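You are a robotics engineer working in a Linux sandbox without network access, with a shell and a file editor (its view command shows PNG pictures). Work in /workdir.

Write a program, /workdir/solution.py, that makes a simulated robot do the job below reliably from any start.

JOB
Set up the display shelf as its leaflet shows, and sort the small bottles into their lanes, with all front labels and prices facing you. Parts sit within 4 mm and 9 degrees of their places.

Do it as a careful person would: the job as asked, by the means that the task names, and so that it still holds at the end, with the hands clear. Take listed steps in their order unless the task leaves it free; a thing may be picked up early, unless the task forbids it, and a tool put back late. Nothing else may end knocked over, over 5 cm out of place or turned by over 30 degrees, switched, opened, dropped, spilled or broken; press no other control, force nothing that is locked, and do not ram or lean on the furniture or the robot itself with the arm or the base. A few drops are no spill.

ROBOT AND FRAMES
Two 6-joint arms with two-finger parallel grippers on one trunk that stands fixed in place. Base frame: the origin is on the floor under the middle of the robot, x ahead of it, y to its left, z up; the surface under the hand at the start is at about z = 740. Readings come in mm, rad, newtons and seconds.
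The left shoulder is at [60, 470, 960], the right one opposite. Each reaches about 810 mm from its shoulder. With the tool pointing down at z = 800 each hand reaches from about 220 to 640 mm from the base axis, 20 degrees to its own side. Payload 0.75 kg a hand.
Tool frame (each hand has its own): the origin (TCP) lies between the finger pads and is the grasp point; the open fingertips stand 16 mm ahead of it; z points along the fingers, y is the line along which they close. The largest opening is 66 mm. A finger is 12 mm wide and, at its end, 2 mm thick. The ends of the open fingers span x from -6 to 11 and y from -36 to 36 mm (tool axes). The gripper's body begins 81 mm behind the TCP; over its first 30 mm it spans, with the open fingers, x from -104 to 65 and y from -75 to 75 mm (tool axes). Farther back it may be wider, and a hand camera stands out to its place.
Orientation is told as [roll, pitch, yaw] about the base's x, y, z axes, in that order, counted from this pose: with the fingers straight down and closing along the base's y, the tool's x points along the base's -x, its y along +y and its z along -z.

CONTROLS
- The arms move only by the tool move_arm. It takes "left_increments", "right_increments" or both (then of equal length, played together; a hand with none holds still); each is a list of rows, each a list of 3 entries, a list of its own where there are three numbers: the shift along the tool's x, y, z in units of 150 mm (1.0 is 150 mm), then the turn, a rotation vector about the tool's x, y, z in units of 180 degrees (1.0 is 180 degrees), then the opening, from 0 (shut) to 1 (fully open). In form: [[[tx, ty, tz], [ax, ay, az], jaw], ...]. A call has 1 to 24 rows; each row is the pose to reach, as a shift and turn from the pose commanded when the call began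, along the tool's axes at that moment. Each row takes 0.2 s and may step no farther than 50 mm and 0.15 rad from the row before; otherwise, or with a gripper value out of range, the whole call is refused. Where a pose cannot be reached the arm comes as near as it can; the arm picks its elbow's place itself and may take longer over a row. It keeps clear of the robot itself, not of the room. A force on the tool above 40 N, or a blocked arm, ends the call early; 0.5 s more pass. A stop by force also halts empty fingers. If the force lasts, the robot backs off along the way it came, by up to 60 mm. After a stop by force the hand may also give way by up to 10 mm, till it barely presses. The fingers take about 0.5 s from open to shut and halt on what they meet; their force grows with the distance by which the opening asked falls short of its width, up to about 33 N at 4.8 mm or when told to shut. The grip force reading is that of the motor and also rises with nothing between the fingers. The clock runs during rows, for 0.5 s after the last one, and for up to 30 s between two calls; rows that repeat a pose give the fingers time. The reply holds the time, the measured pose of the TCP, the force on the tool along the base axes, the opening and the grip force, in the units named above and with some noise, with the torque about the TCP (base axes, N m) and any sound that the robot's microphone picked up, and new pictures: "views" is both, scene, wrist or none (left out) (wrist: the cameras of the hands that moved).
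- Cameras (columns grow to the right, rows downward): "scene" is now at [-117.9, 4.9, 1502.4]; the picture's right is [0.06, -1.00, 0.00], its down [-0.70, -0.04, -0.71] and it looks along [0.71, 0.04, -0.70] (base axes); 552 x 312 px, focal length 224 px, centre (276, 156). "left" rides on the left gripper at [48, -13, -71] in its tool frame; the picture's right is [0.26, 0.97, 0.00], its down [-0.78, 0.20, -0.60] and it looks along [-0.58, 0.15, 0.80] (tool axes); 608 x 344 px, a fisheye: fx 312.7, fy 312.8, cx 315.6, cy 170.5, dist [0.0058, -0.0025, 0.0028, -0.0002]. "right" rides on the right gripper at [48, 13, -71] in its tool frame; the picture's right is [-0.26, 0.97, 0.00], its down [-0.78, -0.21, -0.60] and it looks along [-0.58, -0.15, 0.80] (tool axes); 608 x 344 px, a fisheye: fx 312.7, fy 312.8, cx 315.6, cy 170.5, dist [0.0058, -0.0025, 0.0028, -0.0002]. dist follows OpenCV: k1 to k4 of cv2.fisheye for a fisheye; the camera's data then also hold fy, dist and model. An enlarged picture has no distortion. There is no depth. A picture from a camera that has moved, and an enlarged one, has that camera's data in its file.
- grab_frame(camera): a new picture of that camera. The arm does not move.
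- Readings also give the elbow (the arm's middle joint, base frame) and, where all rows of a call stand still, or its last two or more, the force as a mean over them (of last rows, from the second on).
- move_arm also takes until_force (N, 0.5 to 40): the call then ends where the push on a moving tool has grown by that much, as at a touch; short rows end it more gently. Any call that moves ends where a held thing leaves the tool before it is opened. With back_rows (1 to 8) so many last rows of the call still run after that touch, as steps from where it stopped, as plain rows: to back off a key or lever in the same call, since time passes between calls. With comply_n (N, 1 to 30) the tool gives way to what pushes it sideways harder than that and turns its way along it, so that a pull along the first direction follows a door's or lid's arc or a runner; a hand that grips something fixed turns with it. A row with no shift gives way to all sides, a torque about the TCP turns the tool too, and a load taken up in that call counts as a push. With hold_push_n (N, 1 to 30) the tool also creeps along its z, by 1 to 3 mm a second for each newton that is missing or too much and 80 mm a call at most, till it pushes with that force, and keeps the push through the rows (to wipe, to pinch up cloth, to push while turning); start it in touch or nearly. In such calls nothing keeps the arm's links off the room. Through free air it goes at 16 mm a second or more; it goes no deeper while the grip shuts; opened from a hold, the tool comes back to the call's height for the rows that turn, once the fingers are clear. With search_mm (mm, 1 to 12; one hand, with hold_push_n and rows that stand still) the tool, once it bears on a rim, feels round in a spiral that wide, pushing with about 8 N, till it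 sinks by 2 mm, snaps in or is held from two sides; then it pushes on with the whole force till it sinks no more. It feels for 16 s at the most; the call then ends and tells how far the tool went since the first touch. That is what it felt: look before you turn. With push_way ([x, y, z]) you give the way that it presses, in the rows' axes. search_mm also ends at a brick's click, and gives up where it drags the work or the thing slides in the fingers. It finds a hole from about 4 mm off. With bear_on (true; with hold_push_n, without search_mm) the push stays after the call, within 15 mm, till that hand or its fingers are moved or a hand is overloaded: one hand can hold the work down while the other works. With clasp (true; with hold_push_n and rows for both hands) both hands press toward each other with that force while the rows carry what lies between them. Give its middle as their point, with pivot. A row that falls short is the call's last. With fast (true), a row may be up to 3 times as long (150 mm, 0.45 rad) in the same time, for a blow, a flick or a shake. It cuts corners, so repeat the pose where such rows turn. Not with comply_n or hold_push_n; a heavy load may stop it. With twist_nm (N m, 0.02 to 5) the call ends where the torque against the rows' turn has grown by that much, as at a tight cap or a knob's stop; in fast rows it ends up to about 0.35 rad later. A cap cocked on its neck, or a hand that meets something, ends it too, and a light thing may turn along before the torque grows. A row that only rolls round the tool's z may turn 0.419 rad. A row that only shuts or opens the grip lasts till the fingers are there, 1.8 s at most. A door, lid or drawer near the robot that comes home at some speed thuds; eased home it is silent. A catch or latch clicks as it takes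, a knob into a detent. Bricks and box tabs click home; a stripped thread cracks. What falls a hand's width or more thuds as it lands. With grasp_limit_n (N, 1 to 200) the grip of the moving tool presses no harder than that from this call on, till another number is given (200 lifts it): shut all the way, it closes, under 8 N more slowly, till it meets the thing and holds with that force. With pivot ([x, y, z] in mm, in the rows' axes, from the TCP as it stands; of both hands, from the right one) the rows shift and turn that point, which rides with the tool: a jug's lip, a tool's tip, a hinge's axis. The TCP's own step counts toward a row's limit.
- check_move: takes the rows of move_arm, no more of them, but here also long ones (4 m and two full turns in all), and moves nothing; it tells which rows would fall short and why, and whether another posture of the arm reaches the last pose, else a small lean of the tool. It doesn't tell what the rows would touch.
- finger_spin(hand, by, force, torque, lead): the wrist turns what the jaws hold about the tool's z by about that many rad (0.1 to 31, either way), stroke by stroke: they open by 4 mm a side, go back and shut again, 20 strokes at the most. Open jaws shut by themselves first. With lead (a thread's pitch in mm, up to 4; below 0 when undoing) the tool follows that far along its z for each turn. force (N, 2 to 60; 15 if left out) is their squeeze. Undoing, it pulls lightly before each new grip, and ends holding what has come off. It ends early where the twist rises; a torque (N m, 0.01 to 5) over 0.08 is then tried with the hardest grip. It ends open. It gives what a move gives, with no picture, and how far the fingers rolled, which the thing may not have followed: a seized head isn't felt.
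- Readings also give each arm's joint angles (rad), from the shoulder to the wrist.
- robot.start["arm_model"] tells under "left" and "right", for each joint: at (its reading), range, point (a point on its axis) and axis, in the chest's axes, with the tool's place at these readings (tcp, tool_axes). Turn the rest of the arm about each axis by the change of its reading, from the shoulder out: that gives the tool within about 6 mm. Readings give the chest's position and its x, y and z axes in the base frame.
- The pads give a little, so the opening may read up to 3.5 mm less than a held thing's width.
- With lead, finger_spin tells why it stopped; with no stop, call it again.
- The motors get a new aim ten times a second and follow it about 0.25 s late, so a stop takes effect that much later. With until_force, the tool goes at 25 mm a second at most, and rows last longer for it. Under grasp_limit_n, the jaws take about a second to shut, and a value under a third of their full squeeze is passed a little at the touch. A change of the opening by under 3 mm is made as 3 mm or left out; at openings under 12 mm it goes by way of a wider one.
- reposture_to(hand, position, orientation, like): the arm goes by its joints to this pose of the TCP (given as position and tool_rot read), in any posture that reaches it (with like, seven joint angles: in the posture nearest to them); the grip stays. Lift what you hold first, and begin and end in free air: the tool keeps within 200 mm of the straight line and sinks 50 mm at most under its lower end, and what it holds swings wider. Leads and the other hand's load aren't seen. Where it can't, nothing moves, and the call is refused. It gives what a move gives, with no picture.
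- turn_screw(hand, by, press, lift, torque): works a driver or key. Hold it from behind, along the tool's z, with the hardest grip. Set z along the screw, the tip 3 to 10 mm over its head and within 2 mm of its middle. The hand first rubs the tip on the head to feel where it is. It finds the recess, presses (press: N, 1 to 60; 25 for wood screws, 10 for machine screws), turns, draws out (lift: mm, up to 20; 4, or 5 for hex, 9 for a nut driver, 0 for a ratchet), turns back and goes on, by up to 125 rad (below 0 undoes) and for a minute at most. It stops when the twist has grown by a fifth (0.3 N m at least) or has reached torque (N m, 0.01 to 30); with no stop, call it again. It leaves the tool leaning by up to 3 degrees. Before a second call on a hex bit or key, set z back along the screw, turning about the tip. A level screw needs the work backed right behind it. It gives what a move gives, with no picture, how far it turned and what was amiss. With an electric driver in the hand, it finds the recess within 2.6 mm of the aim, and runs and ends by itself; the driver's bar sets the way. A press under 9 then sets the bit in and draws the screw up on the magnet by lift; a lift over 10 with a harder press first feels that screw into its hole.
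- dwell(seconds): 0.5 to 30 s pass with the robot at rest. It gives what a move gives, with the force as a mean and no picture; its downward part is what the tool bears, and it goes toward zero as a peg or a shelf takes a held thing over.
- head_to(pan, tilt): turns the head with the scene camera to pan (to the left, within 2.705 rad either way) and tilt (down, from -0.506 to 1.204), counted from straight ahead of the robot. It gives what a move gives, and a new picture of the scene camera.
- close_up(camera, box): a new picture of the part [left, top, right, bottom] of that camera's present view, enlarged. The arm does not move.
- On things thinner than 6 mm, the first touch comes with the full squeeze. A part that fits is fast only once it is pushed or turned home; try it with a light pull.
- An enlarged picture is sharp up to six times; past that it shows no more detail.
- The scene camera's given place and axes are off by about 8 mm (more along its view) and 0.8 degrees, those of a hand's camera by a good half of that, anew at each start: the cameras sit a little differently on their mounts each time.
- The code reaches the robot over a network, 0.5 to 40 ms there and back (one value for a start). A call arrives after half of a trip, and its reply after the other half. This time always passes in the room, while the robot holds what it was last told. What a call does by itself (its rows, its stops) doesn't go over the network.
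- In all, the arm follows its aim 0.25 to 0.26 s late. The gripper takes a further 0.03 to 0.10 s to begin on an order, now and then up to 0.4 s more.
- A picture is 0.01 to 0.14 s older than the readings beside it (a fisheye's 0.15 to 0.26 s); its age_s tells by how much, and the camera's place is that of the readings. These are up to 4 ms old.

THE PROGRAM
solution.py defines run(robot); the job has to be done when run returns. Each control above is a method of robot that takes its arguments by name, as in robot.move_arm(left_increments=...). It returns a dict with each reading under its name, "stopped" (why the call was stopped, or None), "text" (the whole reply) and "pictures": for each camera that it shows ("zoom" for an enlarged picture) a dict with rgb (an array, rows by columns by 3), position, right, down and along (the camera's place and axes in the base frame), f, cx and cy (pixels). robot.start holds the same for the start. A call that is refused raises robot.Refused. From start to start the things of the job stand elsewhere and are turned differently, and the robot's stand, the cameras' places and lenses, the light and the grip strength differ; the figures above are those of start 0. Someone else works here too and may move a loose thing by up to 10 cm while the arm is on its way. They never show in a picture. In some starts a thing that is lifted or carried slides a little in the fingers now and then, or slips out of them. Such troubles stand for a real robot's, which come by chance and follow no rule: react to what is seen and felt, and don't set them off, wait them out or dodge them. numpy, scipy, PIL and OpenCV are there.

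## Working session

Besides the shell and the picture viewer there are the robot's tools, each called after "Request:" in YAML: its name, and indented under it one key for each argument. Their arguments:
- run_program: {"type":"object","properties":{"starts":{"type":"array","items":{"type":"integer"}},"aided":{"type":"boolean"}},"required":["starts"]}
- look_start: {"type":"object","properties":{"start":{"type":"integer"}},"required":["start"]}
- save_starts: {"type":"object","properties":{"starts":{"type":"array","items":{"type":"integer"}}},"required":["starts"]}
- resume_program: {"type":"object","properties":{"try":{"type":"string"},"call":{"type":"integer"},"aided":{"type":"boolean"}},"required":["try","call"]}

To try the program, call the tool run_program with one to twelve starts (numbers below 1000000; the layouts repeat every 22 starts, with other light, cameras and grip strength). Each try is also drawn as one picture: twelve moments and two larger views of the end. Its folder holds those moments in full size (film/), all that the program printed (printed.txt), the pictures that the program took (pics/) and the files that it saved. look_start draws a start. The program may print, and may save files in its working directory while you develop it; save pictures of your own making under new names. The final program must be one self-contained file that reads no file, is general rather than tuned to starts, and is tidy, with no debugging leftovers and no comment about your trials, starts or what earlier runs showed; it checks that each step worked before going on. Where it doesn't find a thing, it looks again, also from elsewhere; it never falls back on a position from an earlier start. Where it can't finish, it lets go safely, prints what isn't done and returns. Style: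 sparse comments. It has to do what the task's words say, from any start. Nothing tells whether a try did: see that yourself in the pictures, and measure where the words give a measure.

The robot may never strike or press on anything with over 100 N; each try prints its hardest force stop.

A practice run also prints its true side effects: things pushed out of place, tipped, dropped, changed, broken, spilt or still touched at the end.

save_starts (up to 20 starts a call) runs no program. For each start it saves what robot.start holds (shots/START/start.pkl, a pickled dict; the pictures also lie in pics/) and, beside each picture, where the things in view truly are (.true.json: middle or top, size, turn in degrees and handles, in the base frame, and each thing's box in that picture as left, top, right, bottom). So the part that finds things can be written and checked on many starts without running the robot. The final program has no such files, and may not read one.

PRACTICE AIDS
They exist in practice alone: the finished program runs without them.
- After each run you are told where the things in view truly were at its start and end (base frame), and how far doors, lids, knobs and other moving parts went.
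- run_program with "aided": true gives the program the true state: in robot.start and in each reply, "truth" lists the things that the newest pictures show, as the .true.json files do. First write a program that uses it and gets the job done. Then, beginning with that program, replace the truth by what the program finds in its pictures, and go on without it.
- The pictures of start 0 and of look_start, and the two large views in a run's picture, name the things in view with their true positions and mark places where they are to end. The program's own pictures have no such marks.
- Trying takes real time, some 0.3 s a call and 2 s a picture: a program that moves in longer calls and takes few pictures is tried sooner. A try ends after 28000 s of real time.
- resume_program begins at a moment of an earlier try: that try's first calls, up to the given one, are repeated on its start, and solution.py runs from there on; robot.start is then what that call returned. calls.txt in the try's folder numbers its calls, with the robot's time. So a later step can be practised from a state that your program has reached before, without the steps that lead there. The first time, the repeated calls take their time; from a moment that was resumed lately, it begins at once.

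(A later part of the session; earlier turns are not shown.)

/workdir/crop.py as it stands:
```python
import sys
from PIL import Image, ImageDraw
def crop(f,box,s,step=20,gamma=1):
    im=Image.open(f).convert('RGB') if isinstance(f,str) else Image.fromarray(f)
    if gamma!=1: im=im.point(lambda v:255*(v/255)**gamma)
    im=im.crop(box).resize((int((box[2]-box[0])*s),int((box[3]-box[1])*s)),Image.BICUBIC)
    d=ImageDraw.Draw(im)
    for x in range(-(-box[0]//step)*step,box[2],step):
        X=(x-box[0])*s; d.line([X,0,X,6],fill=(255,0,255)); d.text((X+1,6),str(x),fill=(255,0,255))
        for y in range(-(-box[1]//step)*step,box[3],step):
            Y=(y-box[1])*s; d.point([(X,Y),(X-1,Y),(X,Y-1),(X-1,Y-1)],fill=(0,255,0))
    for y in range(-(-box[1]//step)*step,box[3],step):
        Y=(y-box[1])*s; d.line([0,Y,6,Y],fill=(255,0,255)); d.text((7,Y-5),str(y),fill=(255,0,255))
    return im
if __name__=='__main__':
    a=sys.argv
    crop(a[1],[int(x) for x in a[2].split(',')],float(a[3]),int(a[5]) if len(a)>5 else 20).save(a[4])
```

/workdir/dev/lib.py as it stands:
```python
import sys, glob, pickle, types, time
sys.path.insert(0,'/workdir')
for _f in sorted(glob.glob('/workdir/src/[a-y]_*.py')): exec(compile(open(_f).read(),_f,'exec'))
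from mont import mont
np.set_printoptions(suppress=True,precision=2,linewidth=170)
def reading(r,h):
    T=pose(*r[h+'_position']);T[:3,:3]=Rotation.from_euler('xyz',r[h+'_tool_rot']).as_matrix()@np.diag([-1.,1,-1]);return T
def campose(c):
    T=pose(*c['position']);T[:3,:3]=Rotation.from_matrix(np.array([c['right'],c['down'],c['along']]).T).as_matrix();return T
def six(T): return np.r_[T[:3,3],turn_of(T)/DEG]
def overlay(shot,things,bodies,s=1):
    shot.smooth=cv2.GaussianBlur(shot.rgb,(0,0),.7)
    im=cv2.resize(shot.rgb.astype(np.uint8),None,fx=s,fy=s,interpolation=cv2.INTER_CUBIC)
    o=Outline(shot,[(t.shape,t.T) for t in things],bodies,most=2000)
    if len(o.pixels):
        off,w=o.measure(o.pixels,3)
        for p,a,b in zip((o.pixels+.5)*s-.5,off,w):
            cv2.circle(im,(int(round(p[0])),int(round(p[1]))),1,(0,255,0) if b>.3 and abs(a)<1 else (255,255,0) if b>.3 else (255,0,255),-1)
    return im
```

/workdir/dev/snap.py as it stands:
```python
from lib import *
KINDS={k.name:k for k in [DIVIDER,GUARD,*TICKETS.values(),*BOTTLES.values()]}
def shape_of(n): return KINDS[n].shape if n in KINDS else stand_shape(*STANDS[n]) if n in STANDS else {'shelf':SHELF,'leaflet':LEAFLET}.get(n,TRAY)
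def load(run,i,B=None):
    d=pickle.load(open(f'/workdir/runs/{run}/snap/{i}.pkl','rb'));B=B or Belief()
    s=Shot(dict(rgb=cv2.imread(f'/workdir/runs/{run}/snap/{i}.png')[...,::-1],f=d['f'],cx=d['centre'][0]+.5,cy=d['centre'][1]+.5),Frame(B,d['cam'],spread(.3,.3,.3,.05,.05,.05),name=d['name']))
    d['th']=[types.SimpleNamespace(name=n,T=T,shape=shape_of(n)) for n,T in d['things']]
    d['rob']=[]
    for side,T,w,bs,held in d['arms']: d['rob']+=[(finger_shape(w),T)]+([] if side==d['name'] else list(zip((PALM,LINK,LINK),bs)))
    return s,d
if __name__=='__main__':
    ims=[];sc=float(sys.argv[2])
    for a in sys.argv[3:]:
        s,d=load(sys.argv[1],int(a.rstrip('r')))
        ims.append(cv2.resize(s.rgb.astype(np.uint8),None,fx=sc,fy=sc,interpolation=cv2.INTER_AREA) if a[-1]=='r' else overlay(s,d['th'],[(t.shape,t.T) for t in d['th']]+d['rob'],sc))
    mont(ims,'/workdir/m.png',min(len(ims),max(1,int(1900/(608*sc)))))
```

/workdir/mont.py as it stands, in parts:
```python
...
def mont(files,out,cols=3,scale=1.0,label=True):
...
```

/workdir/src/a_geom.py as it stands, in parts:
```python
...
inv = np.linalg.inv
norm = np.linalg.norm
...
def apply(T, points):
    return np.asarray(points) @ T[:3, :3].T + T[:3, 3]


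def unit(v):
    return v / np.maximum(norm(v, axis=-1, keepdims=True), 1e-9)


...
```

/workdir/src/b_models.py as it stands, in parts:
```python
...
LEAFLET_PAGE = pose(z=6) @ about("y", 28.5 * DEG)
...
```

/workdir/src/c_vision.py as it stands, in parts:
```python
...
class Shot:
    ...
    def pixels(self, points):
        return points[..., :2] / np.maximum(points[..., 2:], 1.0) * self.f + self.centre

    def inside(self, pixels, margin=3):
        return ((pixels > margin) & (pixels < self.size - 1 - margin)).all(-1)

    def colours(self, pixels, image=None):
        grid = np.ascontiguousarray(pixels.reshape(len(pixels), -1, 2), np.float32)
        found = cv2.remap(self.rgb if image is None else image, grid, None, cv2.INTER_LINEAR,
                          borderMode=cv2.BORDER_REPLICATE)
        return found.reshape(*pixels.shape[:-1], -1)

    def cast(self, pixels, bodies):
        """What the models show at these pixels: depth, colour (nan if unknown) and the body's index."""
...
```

View /workdir/m.png

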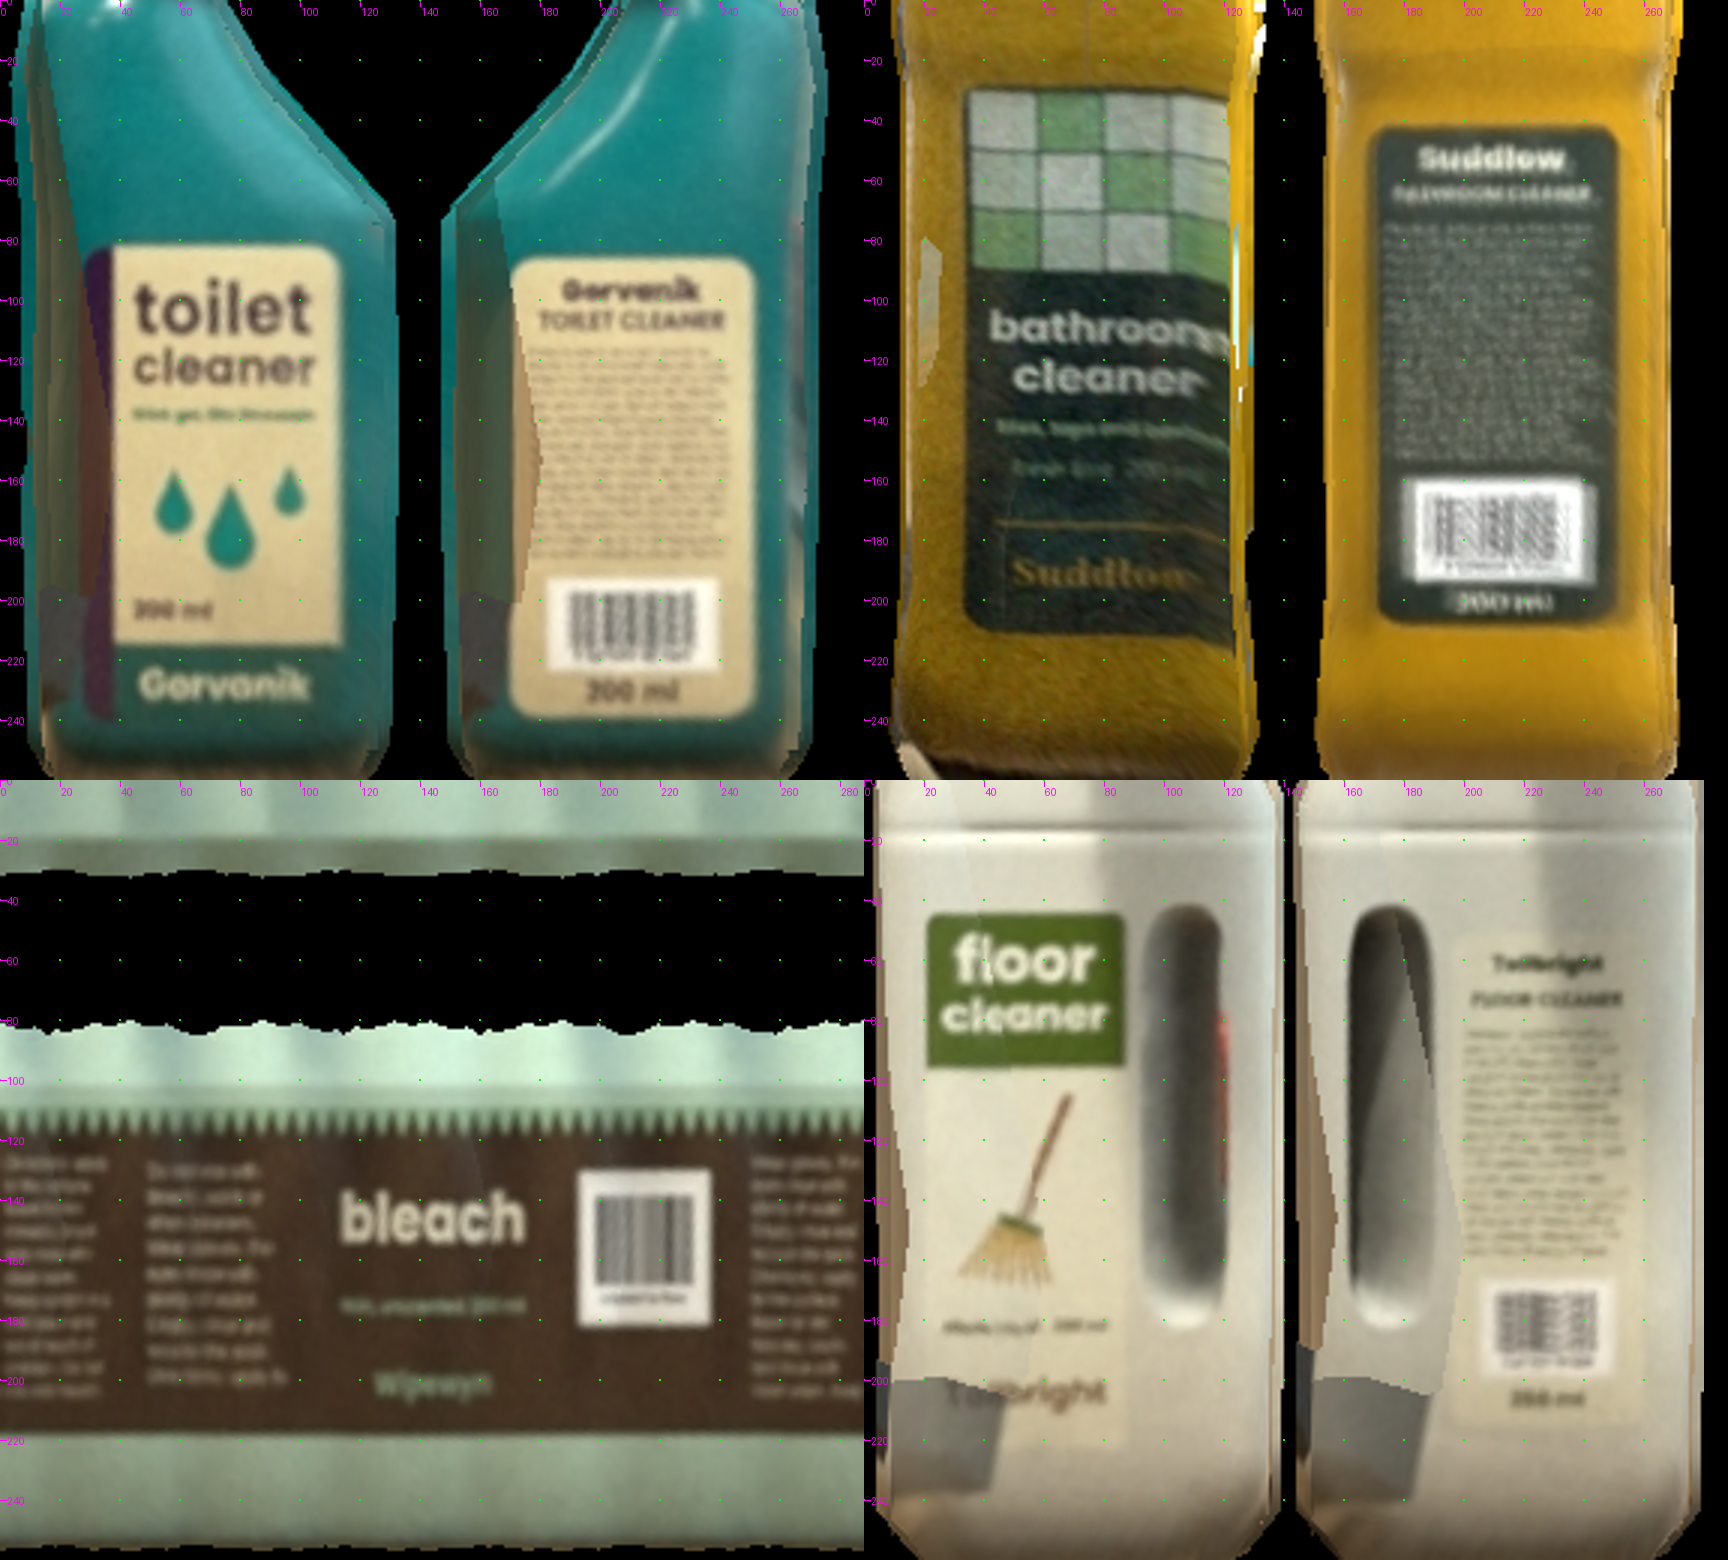

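```bash
cd /workdir/dev; cat > t15.py <<'E'
from snap import *
from crop import crop
ims=[]
for sg in (-1,1):
  for k in range(4):
    best=(0,np.zeros((184,256,3),np.uint8))
    for (run,side),v in pickle.load(open('post.pkl','rb')).items():
      for x in v:
        d=pickle.load(open(f'../runs/{run}/snap/{x[0]}.pkl','rb')); T=[T for n,T in d['things'] if n.endswith('ticket')][k]
        S=inv(x[3])@T; c=apply(S,(0,0,30)); w=-sg*unit(c)@S[:3,0]/norm(c)
        if w>best[0] and c[2]>0:
            s,d=load(run,x[0]); s.camera.local=x[3]
            y,z=np.meshgrid(np.arange(32,-32,-.25)*-sg,np.arange(46,0,-.25)); P=apply(S,np.dstack([0*y+2*sg,y,z])); px=s.pixels(P)
            if s.inside(px).all() and (s.cast(px[:120:9,::9].reshape(-1,2),[(t.shape,t.T) for t in d['th']]+d['rob'])[0]>P[:120:9,::9,2].ravel()-3).mean()>.7: best=(w,s.colours(px).astype(np.uint8))
    ims.append(best[1])
mont(ims,'/workdir/m1.png',4)
s,d=load('011_start12',10011); T=[t.T for t in d['th'] if t.name=='leaflet'][0]@LEAFLET_PAGE
y,z=np.meshgrid(np.arange(210,-210,-1.),np.arange(297,0,-1.))
im=np.array(crop(s.colours(s.pixels(apply(inv(s.camera.T)@T,np.dstack([0*y,y,z])))).astype(np.uint8),(0,0,420,297),2.4,20))
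mont([cv2.imread('/workdir/m1.png')[...,::-1],im],'/workdir/m.png',2)
E
rm -f ../m*.png; python3 t15.py
```

```text
(no output)
```

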